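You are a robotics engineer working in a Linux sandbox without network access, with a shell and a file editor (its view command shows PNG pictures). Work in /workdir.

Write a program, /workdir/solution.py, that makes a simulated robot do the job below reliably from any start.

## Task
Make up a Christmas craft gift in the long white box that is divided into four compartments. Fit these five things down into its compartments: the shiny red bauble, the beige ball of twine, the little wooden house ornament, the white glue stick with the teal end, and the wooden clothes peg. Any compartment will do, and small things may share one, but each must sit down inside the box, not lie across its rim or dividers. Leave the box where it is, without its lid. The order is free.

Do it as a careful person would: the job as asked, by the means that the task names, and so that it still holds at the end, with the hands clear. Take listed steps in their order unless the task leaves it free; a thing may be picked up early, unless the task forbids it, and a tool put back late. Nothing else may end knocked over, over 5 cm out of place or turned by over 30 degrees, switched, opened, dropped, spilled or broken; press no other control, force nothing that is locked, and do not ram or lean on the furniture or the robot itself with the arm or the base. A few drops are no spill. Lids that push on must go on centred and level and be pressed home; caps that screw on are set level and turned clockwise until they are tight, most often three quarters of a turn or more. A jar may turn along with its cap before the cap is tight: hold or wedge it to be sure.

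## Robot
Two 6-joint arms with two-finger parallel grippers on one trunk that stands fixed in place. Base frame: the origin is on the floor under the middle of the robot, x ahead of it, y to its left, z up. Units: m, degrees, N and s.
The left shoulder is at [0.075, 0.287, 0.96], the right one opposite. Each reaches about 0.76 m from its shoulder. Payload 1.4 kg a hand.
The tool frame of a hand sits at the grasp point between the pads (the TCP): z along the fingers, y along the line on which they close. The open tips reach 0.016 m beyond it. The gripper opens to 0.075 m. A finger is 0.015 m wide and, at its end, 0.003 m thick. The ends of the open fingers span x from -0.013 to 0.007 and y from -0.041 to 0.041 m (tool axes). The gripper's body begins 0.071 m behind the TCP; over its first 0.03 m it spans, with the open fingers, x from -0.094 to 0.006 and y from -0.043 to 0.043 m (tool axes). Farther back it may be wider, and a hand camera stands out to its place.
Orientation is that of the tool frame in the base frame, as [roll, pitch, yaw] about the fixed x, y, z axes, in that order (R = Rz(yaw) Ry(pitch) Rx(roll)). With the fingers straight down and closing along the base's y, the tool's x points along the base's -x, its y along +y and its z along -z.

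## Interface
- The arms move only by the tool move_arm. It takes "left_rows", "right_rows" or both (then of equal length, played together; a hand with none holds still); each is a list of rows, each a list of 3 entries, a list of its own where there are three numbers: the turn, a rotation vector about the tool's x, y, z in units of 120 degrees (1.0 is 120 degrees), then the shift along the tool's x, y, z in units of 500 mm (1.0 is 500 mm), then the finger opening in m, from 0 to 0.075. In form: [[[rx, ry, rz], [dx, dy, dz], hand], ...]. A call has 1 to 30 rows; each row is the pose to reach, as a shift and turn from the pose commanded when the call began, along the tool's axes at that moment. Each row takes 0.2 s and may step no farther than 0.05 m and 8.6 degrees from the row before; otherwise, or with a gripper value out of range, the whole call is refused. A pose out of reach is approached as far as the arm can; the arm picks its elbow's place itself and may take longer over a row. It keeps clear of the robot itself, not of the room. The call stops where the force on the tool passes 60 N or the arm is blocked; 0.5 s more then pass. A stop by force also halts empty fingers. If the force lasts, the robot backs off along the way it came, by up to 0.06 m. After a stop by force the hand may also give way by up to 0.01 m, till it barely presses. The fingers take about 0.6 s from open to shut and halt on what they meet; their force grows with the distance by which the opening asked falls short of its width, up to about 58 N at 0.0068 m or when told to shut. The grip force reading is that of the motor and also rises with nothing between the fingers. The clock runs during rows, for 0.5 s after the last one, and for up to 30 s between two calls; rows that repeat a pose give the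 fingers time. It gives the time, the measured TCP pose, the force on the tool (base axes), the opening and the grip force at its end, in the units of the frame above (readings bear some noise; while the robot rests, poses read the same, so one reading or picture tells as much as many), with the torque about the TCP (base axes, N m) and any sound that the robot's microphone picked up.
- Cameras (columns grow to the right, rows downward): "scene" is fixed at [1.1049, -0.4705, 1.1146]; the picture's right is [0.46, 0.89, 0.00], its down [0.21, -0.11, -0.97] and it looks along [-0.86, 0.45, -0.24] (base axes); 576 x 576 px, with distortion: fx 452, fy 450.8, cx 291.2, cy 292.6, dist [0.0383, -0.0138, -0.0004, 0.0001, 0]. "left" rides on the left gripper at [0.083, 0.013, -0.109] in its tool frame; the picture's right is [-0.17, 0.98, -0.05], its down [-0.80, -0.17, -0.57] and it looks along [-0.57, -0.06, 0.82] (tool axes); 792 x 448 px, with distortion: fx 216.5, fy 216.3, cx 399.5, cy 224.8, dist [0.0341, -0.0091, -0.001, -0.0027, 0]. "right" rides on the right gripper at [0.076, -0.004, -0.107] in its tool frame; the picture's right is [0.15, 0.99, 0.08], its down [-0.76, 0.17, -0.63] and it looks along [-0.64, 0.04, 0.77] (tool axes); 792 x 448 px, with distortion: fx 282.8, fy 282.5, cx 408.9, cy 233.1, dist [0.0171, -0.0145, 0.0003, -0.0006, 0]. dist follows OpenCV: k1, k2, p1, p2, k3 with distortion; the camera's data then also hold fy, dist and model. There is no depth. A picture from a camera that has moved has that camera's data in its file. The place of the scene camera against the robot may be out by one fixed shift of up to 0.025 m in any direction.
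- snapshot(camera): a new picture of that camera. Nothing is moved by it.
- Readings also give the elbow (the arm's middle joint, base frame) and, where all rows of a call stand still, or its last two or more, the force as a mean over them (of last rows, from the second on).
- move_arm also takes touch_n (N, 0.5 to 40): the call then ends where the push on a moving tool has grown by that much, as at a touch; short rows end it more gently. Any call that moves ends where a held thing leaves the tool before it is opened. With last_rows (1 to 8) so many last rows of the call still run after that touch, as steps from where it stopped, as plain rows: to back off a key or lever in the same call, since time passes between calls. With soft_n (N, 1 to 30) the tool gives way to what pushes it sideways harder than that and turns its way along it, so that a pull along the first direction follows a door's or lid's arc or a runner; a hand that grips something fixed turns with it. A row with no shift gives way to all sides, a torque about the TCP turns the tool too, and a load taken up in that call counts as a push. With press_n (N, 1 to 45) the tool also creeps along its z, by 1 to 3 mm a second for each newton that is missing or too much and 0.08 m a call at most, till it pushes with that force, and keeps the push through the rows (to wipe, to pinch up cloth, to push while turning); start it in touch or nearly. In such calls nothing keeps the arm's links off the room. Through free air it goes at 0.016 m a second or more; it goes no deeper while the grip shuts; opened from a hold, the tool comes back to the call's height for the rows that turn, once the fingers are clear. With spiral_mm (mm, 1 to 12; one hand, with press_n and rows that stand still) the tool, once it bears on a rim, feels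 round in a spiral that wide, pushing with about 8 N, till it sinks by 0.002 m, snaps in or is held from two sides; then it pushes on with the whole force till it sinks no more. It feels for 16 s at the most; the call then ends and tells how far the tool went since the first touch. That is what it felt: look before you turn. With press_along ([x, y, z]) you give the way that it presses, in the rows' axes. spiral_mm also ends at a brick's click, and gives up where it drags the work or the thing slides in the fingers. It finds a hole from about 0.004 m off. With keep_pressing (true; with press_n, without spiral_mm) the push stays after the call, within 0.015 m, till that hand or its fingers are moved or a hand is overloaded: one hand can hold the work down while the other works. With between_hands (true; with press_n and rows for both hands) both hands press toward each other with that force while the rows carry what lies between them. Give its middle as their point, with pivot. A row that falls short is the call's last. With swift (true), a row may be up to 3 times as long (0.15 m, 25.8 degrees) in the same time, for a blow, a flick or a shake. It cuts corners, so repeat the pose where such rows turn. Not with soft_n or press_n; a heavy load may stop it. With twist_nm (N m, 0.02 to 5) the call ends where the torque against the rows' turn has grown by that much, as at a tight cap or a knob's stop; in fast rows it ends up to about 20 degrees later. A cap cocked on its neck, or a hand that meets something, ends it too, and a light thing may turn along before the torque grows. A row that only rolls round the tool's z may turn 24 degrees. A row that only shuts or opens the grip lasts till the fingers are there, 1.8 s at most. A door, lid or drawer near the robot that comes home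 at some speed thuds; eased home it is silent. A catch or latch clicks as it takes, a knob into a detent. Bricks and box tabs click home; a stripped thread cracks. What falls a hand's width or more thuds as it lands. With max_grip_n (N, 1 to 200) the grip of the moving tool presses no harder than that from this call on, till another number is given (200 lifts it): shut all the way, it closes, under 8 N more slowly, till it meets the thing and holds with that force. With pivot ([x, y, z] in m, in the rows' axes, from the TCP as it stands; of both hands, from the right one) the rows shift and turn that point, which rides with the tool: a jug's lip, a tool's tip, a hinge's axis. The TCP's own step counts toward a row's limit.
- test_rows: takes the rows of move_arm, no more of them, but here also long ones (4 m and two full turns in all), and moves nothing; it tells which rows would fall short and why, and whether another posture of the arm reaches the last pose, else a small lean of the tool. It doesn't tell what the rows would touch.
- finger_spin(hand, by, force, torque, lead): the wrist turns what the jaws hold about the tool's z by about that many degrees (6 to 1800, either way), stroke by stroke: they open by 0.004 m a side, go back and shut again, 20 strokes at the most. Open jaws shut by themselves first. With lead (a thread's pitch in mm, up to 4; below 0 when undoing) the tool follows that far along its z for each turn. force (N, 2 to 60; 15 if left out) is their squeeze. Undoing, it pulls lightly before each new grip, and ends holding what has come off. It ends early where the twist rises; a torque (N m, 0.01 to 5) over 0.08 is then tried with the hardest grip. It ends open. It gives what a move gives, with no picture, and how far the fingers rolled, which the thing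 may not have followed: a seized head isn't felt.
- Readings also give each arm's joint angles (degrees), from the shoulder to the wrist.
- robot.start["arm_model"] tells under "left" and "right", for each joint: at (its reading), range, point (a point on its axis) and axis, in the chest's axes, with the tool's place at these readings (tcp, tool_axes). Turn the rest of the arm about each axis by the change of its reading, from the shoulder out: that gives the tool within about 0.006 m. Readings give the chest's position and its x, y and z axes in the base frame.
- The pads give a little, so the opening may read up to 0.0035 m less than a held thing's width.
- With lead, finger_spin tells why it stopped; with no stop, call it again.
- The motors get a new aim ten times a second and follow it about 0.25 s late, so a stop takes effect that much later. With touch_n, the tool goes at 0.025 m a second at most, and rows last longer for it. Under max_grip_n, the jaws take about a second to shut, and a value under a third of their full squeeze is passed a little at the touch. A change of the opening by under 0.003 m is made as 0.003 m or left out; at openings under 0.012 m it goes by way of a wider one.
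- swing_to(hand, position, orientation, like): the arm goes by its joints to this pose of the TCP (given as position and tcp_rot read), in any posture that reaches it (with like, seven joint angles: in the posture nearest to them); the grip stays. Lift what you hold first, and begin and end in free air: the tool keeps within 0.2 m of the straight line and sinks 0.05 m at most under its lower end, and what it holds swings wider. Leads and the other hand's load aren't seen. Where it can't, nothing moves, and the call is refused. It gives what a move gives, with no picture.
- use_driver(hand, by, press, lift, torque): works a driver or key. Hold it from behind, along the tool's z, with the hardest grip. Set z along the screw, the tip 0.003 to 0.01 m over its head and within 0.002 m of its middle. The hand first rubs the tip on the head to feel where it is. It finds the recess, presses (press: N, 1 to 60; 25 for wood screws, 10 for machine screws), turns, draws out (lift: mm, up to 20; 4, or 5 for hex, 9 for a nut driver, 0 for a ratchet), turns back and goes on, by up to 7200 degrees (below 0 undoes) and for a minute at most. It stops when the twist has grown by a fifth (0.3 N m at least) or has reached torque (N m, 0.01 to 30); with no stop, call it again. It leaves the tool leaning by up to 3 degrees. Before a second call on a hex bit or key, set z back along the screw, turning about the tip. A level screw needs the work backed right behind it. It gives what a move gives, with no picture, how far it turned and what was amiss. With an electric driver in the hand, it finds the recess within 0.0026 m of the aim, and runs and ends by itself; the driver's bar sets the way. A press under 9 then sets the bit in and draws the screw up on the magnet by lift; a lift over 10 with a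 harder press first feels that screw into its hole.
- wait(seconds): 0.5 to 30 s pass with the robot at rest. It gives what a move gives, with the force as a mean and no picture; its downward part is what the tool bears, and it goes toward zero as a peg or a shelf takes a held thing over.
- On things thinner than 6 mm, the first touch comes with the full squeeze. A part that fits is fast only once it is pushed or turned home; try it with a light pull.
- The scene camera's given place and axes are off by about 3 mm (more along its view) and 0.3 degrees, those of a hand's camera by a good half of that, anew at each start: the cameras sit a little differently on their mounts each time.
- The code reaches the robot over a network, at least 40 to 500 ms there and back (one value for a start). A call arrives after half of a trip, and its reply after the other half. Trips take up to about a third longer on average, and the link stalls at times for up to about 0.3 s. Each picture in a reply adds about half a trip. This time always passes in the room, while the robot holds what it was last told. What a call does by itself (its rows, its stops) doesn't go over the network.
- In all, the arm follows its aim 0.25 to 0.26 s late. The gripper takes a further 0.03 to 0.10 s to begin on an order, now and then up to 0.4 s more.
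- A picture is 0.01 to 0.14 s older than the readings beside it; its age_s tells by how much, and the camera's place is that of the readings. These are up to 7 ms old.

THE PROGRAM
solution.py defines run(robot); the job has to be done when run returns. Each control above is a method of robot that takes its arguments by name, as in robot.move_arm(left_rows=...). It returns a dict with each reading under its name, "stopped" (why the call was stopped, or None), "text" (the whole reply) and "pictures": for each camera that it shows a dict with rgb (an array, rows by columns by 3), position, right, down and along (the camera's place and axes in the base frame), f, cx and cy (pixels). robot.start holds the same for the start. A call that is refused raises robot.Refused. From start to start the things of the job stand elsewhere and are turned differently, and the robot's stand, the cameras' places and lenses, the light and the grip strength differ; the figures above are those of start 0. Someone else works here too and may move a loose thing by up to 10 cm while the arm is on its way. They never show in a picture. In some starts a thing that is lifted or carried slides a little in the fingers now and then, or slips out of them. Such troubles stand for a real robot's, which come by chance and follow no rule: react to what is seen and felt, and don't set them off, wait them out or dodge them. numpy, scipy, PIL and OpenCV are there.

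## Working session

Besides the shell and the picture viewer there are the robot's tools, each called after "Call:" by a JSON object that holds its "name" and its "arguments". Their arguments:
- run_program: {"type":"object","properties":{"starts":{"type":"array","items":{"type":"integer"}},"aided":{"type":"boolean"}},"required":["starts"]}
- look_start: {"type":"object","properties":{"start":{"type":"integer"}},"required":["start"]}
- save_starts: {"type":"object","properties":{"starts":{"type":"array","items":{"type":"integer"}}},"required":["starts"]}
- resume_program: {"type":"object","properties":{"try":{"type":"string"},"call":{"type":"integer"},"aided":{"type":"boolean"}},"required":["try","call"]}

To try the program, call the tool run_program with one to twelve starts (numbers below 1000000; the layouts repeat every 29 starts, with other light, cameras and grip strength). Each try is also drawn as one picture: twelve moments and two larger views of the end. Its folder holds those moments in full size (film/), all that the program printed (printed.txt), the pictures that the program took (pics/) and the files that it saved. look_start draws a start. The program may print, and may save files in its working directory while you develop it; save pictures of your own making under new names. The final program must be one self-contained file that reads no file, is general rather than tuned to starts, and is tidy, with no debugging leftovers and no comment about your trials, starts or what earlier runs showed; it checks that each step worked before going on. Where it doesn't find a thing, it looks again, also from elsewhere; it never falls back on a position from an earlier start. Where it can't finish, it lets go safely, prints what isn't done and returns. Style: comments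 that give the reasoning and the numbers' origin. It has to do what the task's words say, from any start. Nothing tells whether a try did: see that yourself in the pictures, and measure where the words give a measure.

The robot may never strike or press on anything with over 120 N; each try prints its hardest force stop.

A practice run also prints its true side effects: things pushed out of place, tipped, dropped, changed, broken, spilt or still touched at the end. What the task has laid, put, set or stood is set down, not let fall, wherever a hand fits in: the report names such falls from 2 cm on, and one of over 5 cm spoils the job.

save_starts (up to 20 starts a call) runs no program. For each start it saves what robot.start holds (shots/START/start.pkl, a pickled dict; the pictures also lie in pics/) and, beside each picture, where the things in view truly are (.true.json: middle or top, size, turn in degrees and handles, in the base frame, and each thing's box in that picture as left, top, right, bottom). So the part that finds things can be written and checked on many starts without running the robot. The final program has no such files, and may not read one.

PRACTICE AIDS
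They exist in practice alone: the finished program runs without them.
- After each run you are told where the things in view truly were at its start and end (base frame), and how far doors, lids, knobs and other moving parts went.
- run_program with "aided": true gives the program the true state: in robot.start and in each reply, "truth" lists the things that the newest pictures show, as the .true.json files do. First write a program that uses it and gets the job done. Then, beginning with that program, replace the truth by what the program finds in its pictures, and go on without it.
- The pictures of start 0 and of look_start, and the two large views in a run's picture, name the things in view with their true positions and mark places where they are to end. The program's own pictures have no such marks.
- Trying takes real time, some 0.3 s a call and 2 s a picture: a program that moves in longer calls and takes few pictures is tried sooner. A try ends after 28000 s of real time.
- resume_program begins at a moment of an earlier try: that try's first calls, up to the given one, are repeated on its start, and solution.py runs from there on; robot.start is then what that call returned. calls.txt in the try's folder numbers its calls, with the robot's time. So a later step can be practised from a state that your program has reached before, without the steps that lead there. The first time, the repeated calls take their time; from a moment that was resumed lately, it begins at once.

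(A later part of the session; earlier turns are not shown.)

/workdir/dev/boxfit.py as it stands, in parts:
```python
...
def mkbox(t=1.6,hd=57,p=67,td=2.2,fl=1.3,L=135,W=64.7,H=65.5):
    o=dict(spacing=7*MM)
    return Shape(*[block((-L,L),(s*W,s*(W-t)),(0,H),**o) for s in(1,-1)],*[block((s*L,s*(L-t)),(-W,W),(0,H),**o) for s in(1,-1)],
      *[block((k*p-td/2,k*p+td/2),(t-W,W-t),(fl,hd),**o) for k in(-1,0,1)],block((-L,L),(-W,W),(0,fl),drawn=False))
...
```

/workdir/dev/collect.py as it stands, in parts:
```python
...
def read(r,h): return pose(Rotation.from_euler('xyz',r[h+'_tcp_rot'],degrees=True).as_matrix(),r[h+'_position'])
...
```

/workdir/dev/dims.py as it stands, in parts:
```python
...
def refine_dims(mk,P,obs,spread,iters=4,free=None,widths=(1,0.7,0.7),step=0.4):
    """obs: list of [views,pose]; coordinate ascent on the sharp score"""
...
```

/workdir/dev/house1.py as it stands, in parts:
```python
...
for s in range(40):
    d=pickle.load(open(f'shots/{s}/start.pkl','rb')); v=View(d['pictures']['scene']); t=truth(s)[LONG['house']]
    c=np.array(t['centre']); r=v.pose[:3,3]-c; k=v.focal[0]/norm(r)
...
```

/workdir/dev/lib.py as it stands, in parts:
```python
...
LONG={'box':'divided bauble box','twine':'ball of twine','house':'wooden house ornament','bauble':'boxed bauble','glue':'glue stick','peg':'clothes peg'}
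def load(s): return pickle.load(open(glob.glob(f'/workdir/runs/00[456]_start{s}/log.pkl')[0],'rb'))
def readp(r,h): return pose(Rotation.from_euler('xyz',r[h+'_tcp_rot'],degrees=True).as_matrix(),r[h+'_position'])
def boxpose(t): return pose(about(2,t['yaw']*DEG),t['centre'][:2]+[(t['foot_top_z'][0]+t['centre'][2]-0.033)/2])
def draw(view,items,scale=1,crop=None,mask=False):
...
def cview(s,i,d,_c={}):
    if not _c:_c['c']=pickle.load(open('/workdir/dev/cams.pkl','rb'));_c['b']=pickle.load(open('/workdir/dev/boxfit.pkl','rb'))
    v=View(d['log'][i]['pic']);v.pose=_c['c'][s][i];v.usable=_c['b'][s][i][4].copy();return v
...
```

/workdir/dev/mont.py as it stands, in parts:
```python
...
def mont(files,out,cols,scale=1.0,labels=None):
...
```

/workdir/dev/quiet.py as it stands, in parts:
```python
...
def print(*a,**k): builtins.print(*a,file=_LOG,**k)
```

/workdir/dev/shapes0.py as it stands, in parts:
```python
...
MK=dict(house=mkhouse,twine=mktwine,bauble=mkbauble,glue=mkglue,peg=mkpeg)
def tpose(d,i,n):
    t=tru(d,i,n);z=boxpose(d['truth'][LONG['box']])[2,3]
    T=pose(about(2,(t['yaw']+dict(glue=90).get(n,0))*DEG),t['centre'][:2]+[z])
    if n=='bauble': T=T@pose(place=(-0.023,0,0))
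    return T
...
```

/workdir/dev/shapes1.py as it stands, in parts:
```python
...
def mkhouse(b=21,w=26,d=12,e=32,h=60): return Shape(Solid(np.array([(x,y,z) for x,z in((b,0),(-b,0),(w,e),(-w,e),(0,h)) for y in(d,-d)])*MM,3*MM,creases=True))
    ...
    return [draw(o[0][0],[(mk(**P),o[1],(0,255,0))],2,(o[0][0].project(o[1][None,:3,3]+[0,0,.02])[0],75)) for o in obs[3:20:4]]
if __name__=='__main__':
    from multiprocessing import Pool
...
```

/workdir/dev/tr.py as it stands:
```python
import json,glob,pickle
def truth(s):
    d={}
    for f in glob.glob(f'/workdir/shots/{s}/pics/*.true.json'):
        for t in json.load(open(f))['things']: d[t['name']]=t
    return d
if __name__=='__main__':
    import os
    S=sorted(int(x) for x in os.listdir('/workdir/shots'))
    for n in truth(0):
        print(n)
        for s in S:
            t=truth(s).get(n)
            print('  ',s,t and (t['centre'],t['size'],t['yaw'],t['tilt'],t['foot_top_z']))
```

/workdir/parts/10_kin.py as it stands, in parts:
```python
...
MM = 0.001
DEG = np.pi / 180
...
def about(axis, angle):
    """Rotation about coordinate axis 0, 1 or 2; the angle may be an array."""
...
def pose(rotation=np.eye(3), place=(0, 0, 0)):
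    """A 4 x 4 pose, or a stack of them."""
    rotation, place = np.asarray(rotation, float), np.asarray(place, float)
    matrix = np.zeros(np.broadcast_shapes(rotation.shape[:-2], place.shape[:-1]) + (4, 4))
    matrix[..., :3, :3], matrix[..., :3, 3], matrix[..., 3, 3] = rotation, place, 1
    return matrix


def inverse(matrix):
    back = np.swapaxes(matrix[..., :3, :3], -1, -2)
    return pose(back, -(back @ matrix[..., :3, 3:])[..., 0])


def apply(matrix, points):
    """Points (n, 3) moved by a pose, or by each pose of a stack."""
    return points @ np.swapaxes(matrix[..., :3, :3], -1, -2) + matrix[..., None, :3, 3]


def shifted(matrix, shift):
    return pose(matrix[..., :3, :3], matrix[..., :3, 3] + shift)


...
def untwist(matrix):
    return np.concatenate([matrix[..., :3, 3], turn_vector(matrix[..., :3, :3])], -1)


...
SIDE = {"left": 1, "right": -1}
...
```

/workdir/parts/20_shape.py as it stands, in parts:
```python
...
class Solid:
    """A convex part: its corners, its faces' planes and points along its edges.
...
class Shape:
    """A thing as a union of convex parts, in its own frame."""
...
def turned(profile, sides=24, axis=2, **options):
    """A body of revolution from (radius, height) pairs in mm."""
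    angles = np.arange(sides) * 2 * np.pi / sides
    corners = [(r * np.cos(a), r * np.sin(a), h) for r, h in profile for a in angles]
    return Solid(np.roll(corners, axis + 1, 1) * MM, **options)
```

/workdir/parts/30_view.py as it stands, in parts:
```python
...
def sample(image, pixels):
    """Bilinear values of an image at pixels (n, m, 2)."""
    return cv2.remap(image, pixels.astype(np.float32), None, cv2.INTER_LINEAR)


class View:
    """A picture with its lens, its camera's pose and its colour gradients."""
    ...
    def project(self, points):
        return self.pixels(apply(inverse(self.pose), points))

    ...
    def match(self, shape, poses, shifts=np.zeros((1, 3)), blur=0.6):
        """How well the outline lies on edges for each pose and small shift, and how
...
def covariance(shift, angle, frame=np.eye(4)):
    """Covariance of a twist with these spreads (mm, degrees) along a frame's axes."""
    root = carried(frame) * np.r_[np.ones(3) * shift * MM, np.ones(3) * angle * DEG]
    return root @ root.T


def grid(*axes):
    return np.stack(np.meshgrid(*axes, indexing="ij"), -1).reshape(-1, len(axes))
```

View /workdir/dev/m1.png

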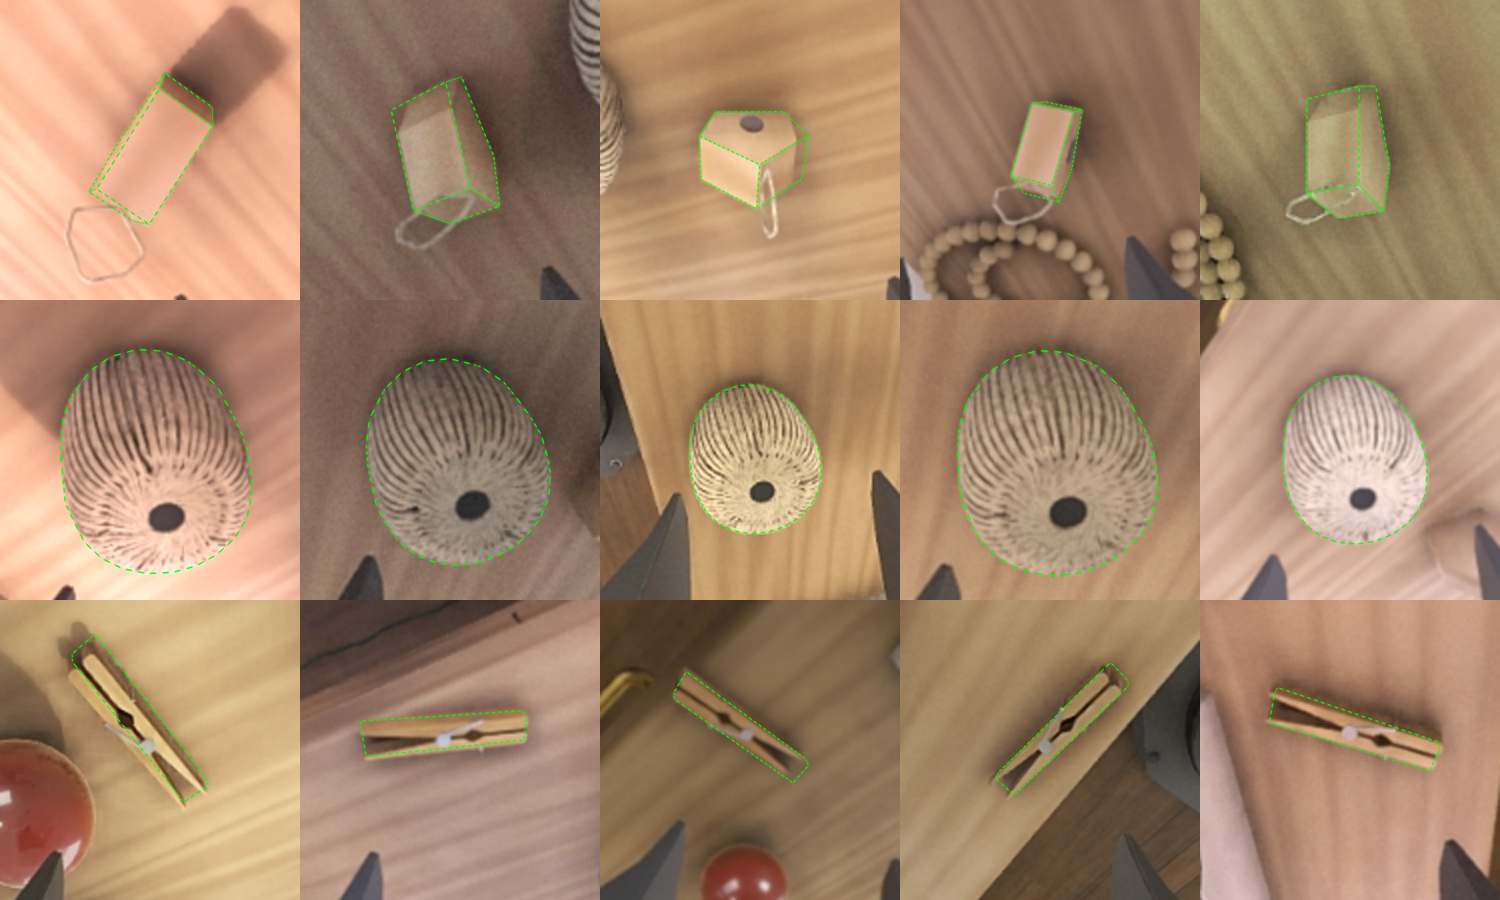

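```bash
cd /workdir; cat > dev/shapes2.py <<'E'
from shapes1 import *
from boxfit import mkbox
from tr import truth
def scene(s):
    d=pickle.load(open(f'shots/{s}/start.pkl','rb')); v=View(d['pictures']['scene']); t=truth(s); B=boxpose(t[LONG['box']]); BOX=mkbox()
    S=grid(*[np.arange(-30,31,3)]*3)*MM; sc,_=v.match(BOX,B[None],S,1.5)
    W,K=fit([v],BOX,shifted(B,S[sc.argmax()]),covariance(15,.4),(2,1.5,1,1,1))
    v.pose=B@inverse(W)@v.pose
    return v,t,v.match(BOX,B[None])[0][0,0]
def job2(n):
    mk,P=dict(house=(mkhouse,dict(b=21,w=26,d=11.6,e=32,h=59)),twine=(mktwine,dict(r0=22,r1=29,r2=31,r3=31.5,H=59.5)))[n]
    obs=[];sh=mk(**P)
    def add(v,T):
        if n=='house':T=T@pose(about(2,-30*DEG))
        Ps=T@pose(about(2,np.arange(-2,3,2)*DEG));S=grid(np.arange(-10,11),np.arange(-10,11),[0])*MM
        sc,_=v.match(sh,Ps,S,1.0);a,b=np.unravel_index(sc.argmax(),sc.shape);v.fields={};v.lab=None
        if sc.max()>0.1: obs.append([[v],shifted(Ps[a],S[b])])
    for s in (27,25,29,16,11,36,2,31,7,35,24,26,37,4,9):
        v,t,sc=scene(s); x=t[LONG[n]]; add(v,pose(about(2,x['yaw']*DEG),x['centre'][:2]+[boxpose(t[LONG['box']])[2,3]]))
    for s in range(11):
        d=load(s);i=[k for k,l in enumerate(d['log']) if l['tag'].startswith(LONG[n])][-1]; add(cview(s,i,d),tpose(d,i,n))
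    P=refine_dims(mk,P,obs,covariance((3,3,.3),np.array([.01,.01,1])),5); print(n,len(obs),P)
    return [draw(o[0][0],[(mk(**P),o[1],(0,255,0))],2.5,(o[0][0].project(o[1][None,:3,3]+[0,0,.03])[0],55)) for o in obs[1:20:4]]
if __name__=='__main__':
    from multiprocessing import Pool
    mont(sum(Pool(2).map(job2,['house','twine'],1),[]),'dev/m1.png',5)
E
python3 dev/shapes2.py | grep -v '^0'
cat > dev/fing.py <<'E'
from lib import *
from dims import refine_dims
def mkf(g=37.5,xb=-5,t0=2.2,z1=-10,t1=6,t2=22,xk=-29,xe=-56,xt=7,xu=6):
    P=[]
    for s in (1,-1):
        a=[(xt,0,16),(xt,t0,16),(xb,0,16),(xb,t0,16),(6.7,0,z1),(6.7,t1,z1),(xk,0,z1),(xk,t1,z1)]
        b=a[4:]+[(xu,0,-40),(xu,t2-4.8,-40),(xe,0,-40),(xe,t2-4.8,-40)]
        for c in (a,b):
            so=Solid(np.array([(x,s*(g+y),z) for x,y,z in c])*MM,2*MM)
            so.edges=so.edges[(abs(so.edges[:,5])>1e-6)|(so.edges[:,2]>0)]; P.append(so)
    return Shape(*P)
if __name__=='__main__':
    obs=[];T0=[]
    for s in range(0,24):
        d=pickle.load(open(f'shots/{s}/start.pkl','rb'))
        for h in SIDE:
            v=View(d['pictures'][h]);v.lab=None;T=readp(d,h)
            S=grid(*[np.arange(-9,10,1.)]*3)*MM; sc,_=v.match(mkf(),T[None],S,1.2);v.fields={}
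            obs.append([[v],shifted(T,S[sc.argmax()])]);T0.append(T)
    P=refine_dims(mkf,dict(xb=-5,t0=2.2,z1=-10,t1=6,t2=22,xk=-29,xe=-56,xt=7,xu=6),obs,covariance(3,.03),5,step=.6)
    E=np.array([untwist(inverse(t)@o[1])/np.repeat([MM,DEG],3) for t,o in zip(T0,obs)]);print(E.mean(0),E.std(0),abs(E).max(0))
    mont([draw(o[0][0],[(mkf(**P),o[1],(0,255,0))],1.6,(o[0][0].project(o[1][None,:3,3]+[0,0,.01])[0],140)) for o in obs[26:29]],'dev/m2.png',3)
E
python3 dev/fing.py | tail -2; python3 -c "
import cv2,numpy as np
a,b=cv2.imread('dev/m1.png'),cv2.imread('dev/m2.png');w=min(a.shape[1],b.shape[1]);cv2.imwrite('dev/m1.png',np.vstack([a[:,:w],b[:,:w]]))"
```

```text
twine 26 {'r0': 20.4, 'r1': 29.02, 'r2': 31.73, 'r3': 32.32, 'H': 59.41}
house 26 {'b': 19.0, 'w': 27.58, 'd': 11.39, 'e': 28.68, 'h': 58.22}
0.6993 {'xb': -10.9, 't0': 0.97, 'z1': -12.15, 't1': 5.48, 't2': 22.65, 'xk': -30.1, 'xe': -50.0, 'xt': 6.23, 'xu': 5.73}
[ 2.27 -0.72 -3.08  0.05 -0.35 -0.01] [1.93 1.06 1.55 0.18 0.09 0.07] [6.42 2.99 7.3  0.43 0.64 0.21]
```

View /workdir/dev/m1.png

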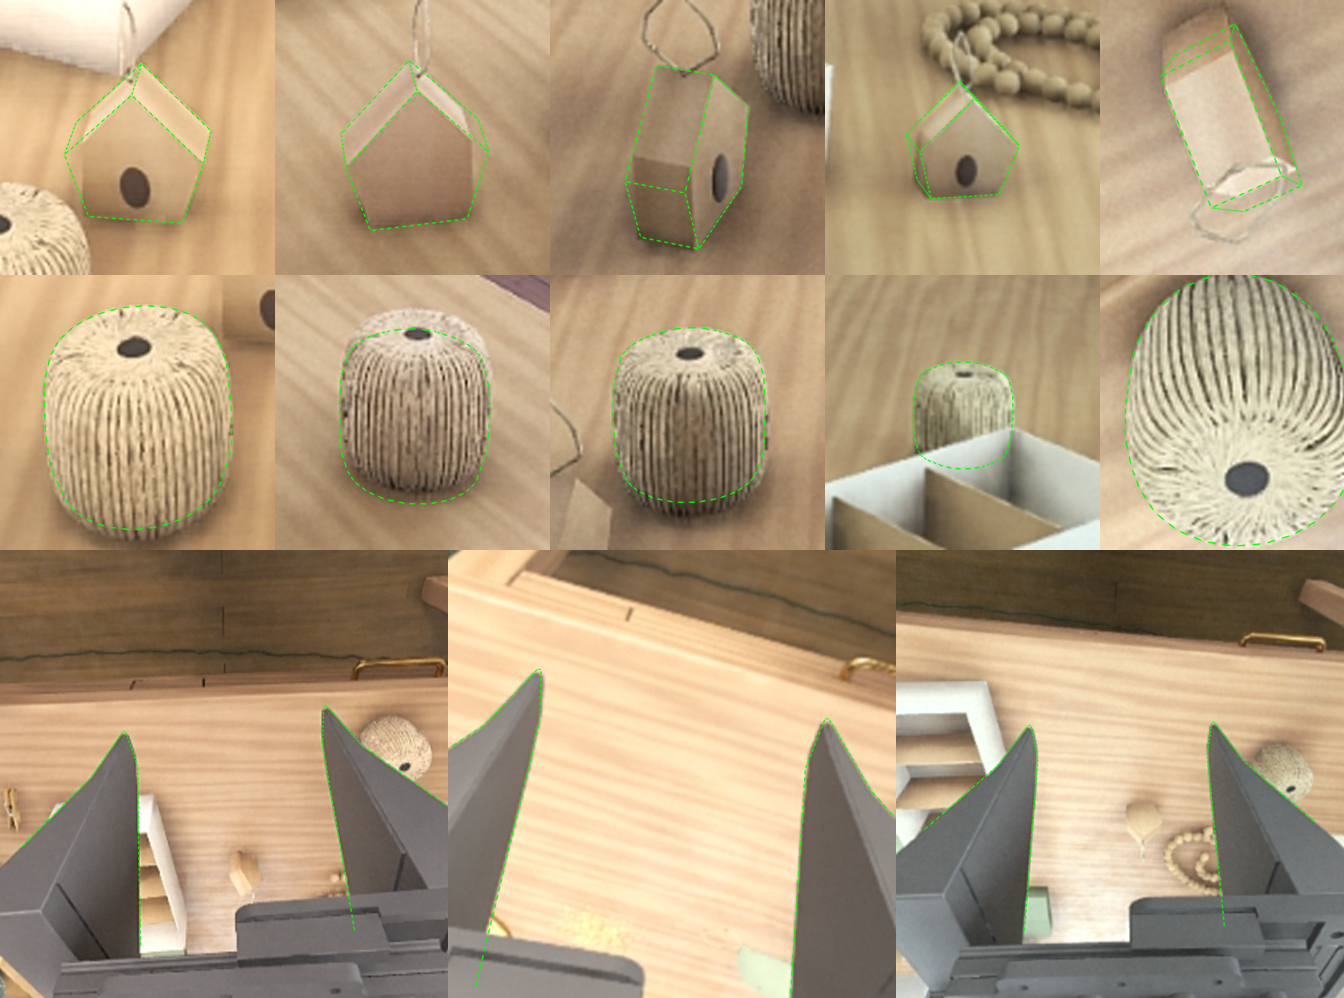

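```bash
cd /workdir; python3 - <<'E'
s=open('dev/shapes2.py').read()
s=s.replace("def job2(n):","""def mkhouse(b=20,w=27,e=28.7,w2=22,e2=37,px=0,h=58.5,d=11.4,sg=1): return Shape(Solid(np.array([(x*sg,y,z) for x,z in((b,0),(-b,0),(-w,e),(w2,e2),(px,h)) for y in(d,-d)])*MM,3*MM,creases=True))
def mktwine(r0=19,r1=28,r2=31,r3=32,H=61,z=-1): return Shape(turned([(r0,z),(r1,5),(r2,15),(r3,30),(r2,45),(r1,55),(r0,H)],sides=20))
def job2(n):""").replace("dict(b=21,w=26,d=11.6,e=32,h=59)","dict(b=20,w=27,e=28.7,w2=22,e2=37,px=0,h=58.5,d=11.4)").replace("dict(r0=22,r1=29,r2=31,r3=31.5,H=59.5)","dict(r0=19,r1=28,r2=31,r3=32,H=61,z=-1)")
s=s.replace("print(n,len(obs),P)","print(n,len(obs),P); pickle.dump([(o[0][0].rgb,o[0][0].project(apply(o[1],np.c_[grid(np.arange(-30,30,.25),[-11.4],np.arange(0,60,.25))]*MM)),apply(inverse(o[1]),o[0][0].pose[None,:3,3])[0]) for o in obs[:4]],open(f'/tmp/{n}.pkl','wb'))")
open('dev/shapes2.py','w').write(s)
E
python3 dev/shapes2.py | grep -v '^0'
python3 - <<'E'
import pickle,cv2,numpy as np
for rgb,px,eye in pickle.load(open('/tmp/house.pkl','rb'))[:3]:
    g=cv2.remap(rgb[...,0],px.reshape(240,240,2).astype(np.float32),None,cv2.INTER_LINEAR).astype(float)
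    r=g[75:165,20:130]; m=r<(r.min()+np.median(r))/2; i,j=np.nonzero(m)
    print(eye.round(2),'door',(i.mean()+75)/4-30,(j.mean()+20)/4,i.std()/2,j.std()/2)
E
cat > dev/fing2.py <<'E'
from fing import *
for go in (0,-1):
  E=[]
  for s in range(14):
    d=load(s)
    for h in SIDE:
        e=[]
        for gap in (0.075,0.025):
            ls=[l for l in d['log'] if l['h']==h and abs(l['move'][h+'_finger_gap']-gap)<.004]
            if not ls: break
            l=ls[0];v=View(l['pic']);T=readp(l['move'],h);v.pose=inverse(T)@v.pose
            sh=mkf(l['move'][h+'_finger_gap']*500+go,-10.9,1,-12.1,5.5,22.6,-30,-50,6.2,5.7)
            S=grid(*[np.arange(-9,10,1.)]*3)*MM; sc,_=v.match(sh,np.eye(4)[None],S,1.2)
            W,_=fit([v],sh,pose(place=S[sc.argmax()]),covariance(3,.003))
            tips=[]
            for f in (Shape(*sh.parts[:2]),Shape(*sh.parts[2:])):
                tips.append(fit([v],f,W,covariance(np.array([.001,3,.001]),.003),expected=e[0][0] if e else W)[0][1,3])
            e.append((W,tips,l['move'][h+'_finger_gap']))
        else: E.append(np.r_[e[0][0][:3,3],np.array(e[1][1])-e[0][1],e[1][2]]/MM)
  E=np.array(E);print(go,np.median(E,0),E.std(0),'left',E[::2].mean(0)[:3],'right',E[1::2].mean(0)[:3])
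E
python3 dev/fing2.py
```

```text
house 26 {'b': 20.34, 'w': 27.0, 'e': 26.38, 'w2': 23.13, 'e2': 33.85, 'px': -0.37, 'h': 58.49, 'd': 11.47}
twine 26 {'r0': 19.18, 'r1': 29.03, 'r2': 31.81, 'r3': 32.47, 'H': 58.48, 'z': -0.65}
[-0.42 -0.4   0.47] door 0.7163017447827578 14.504361956893602 6.100782126475201 9.617345693781864
[ 0.11 -0.58  0.43] door 0.23248407643312063 14.789808917197453 5.914914271965747 9.541980585000301
[ 0.28 -0.5   0.46] door -0.08205607476635635 15.508130841121496 5.766417594596574 9.285865907450342
0 [ 1.8  -0.86 -2.98  0.66 -0.75 25.  ] [1.69 1.18 1.21 0.35 0.39 0.09] left [ 2.82 -0.65 -1.92] right [ 1.22 -0.85 -3.32]
-1 [ 3.97 -0.95 -6.42  1.34 -1.42 25.  ] [1.67 1.2  1.18 0.35 0.39 0.09] left [ 4.96 -0.42 -5.4 ] right [ 3.34 -1.05 -6.82]
```

View /workdir/dev/m1.png

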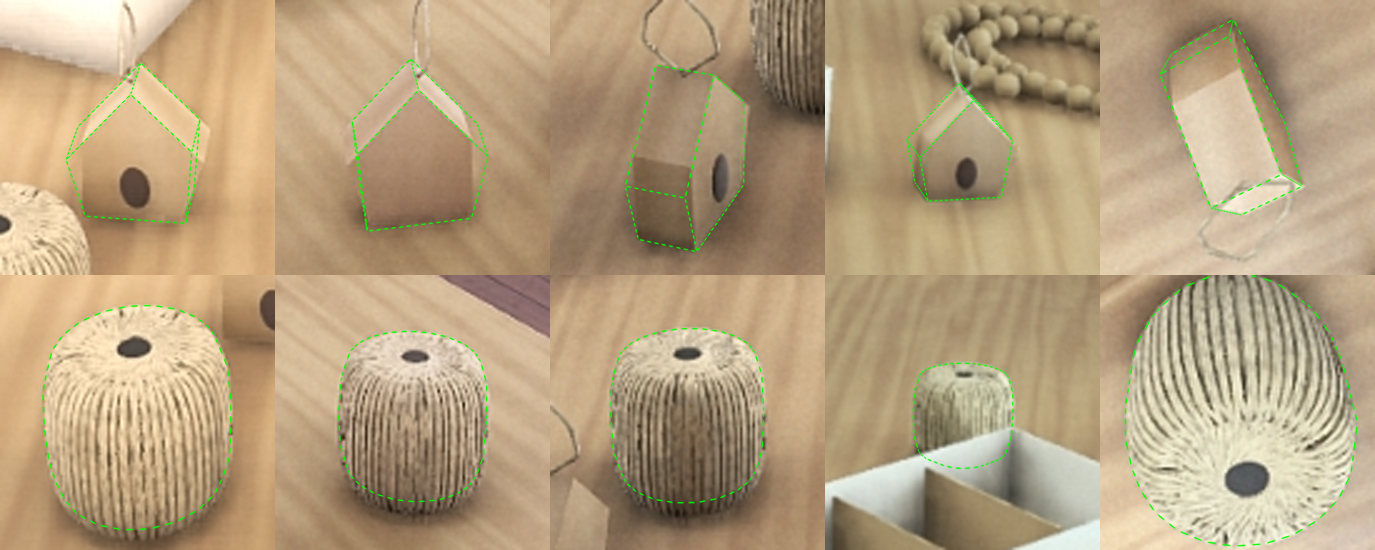

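```bash
cd /workdir; python3 - <<'E'
s=open('dev/shapes2.py').read()
s=s.replace("d=11.4,sg=1)","d=11.4,sg=-1)").replace("def mktwine(r0=19,r1=28,r2=31,r3=32,H=61,z=-1): return Shape(turned([(r0,z),(r1,5),(r2,15),(r3,30),(r2,45),(r1,55),(r0,H)],sides=20))",
"def mktwine(b0=24,b1=29,r0=19,r1=28,r2=31,r3=32,H=61,rh=5.5): return Shape(turned([(b0,0),(b1,5),(r2,15),(r3,30),(r2,45),(r1,55),(r0,H)],sides=20),turned([(rh,H+.3),(rh,H+.4)],sides=12))").replace("dict(r0=19,r1=28,r2=31,r3=32,H=61,z=-1)","dict(b0=24,b1=29,r0=19,r1=28,r2=31,r3=32,H=60.5,rh=5.5)")
open('dev/shapes2.py','w').write(s)
E
python3 dev/shapes2.py | grep -v '^0'
```

```text
house 26 {'b': 19.53, 'w': 28.78, 'e': 29.43, 'w2': 19.65, 'e2': 34.03, 'px': -0.96, 'h': 58.67, 'd': 11.46}
twine 26 {'b0': 26.4, 'b1': 30.43, 'r0': 19.0, 'r1': 28.78, 'r2': 32.14, 'r3': 32.72, 'H': 58.2, 'rh': 5.83}
```

View /workdir/dev/m1.png

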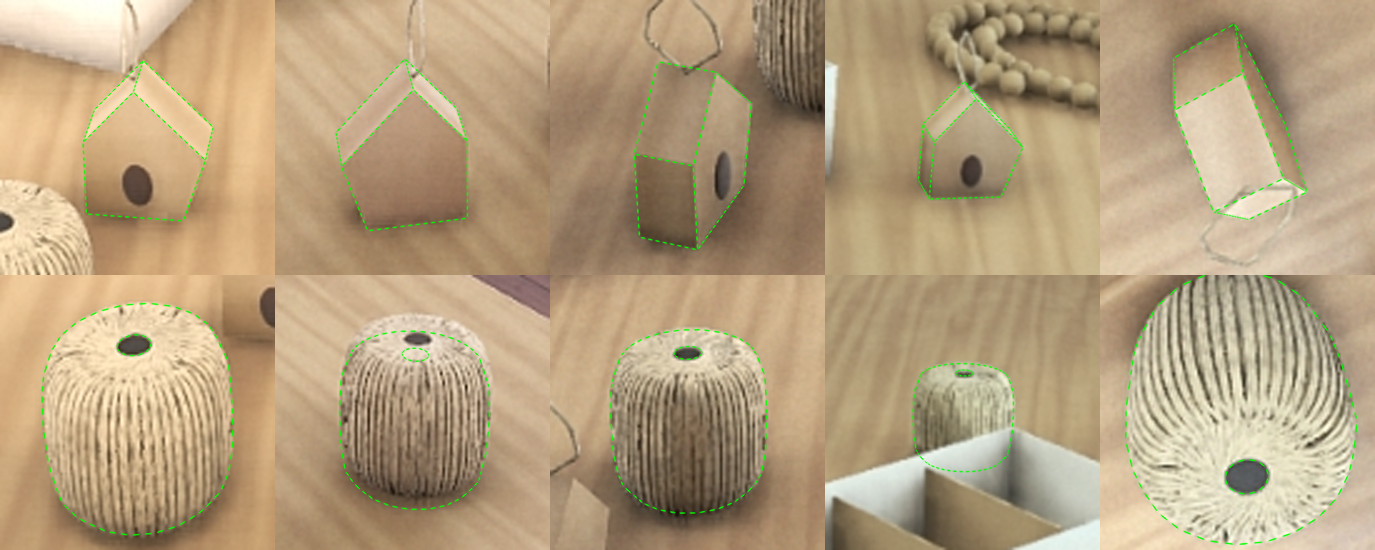

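```bash
cd /workdir; cat > dev/rect.py <<'E'
from shapes0 import *
ims=[]
for s in (1,2,4,8):
    d=load(s)
    for n in ('bauble','glue','peg'):
        i=[k for k,l in enumerate(d['log']) if l['tag']==LONG[n]+(' hi' if n=='bauble' else ' lo')][0]
        v=cview(s,i,d);T=tpose(d,i,n);T,_=fit([v],MK[n](),T,covariance((5,5,.01),np.array([.01,.01,.01 if n=='bauble' else 2])),(4,3,2,1,1))
        T=T@(pose(about(1,-10*DEG),(0,0,.0275)) if n=='bauble' else pose(place=(0,0,.0125 if n=='glue' else .009)))
        y=np.arange(-30,30,1/3) if n=='bauble' else np.arange(-20,20,1/3)
        g=grid(y,np.arange(-50,90,1/3),[0])[:,[1,0,2]]*MM
        im=sample(v.rgb[...,::-1].copy(),v.project(apply(T,g)).reshape(len(y),-1,2))
        im[::30,::3]=(0,255,0); im[::3,::30]=(0,255,0);im[:,150]=(255,0,0);ims.append(im)
mont([np.vstack(ims[k:k+3]) for k in range(0,12,3)],'dev/m1.png',4)
E
python3 dev/rect.py
```

```text
(no output)
```

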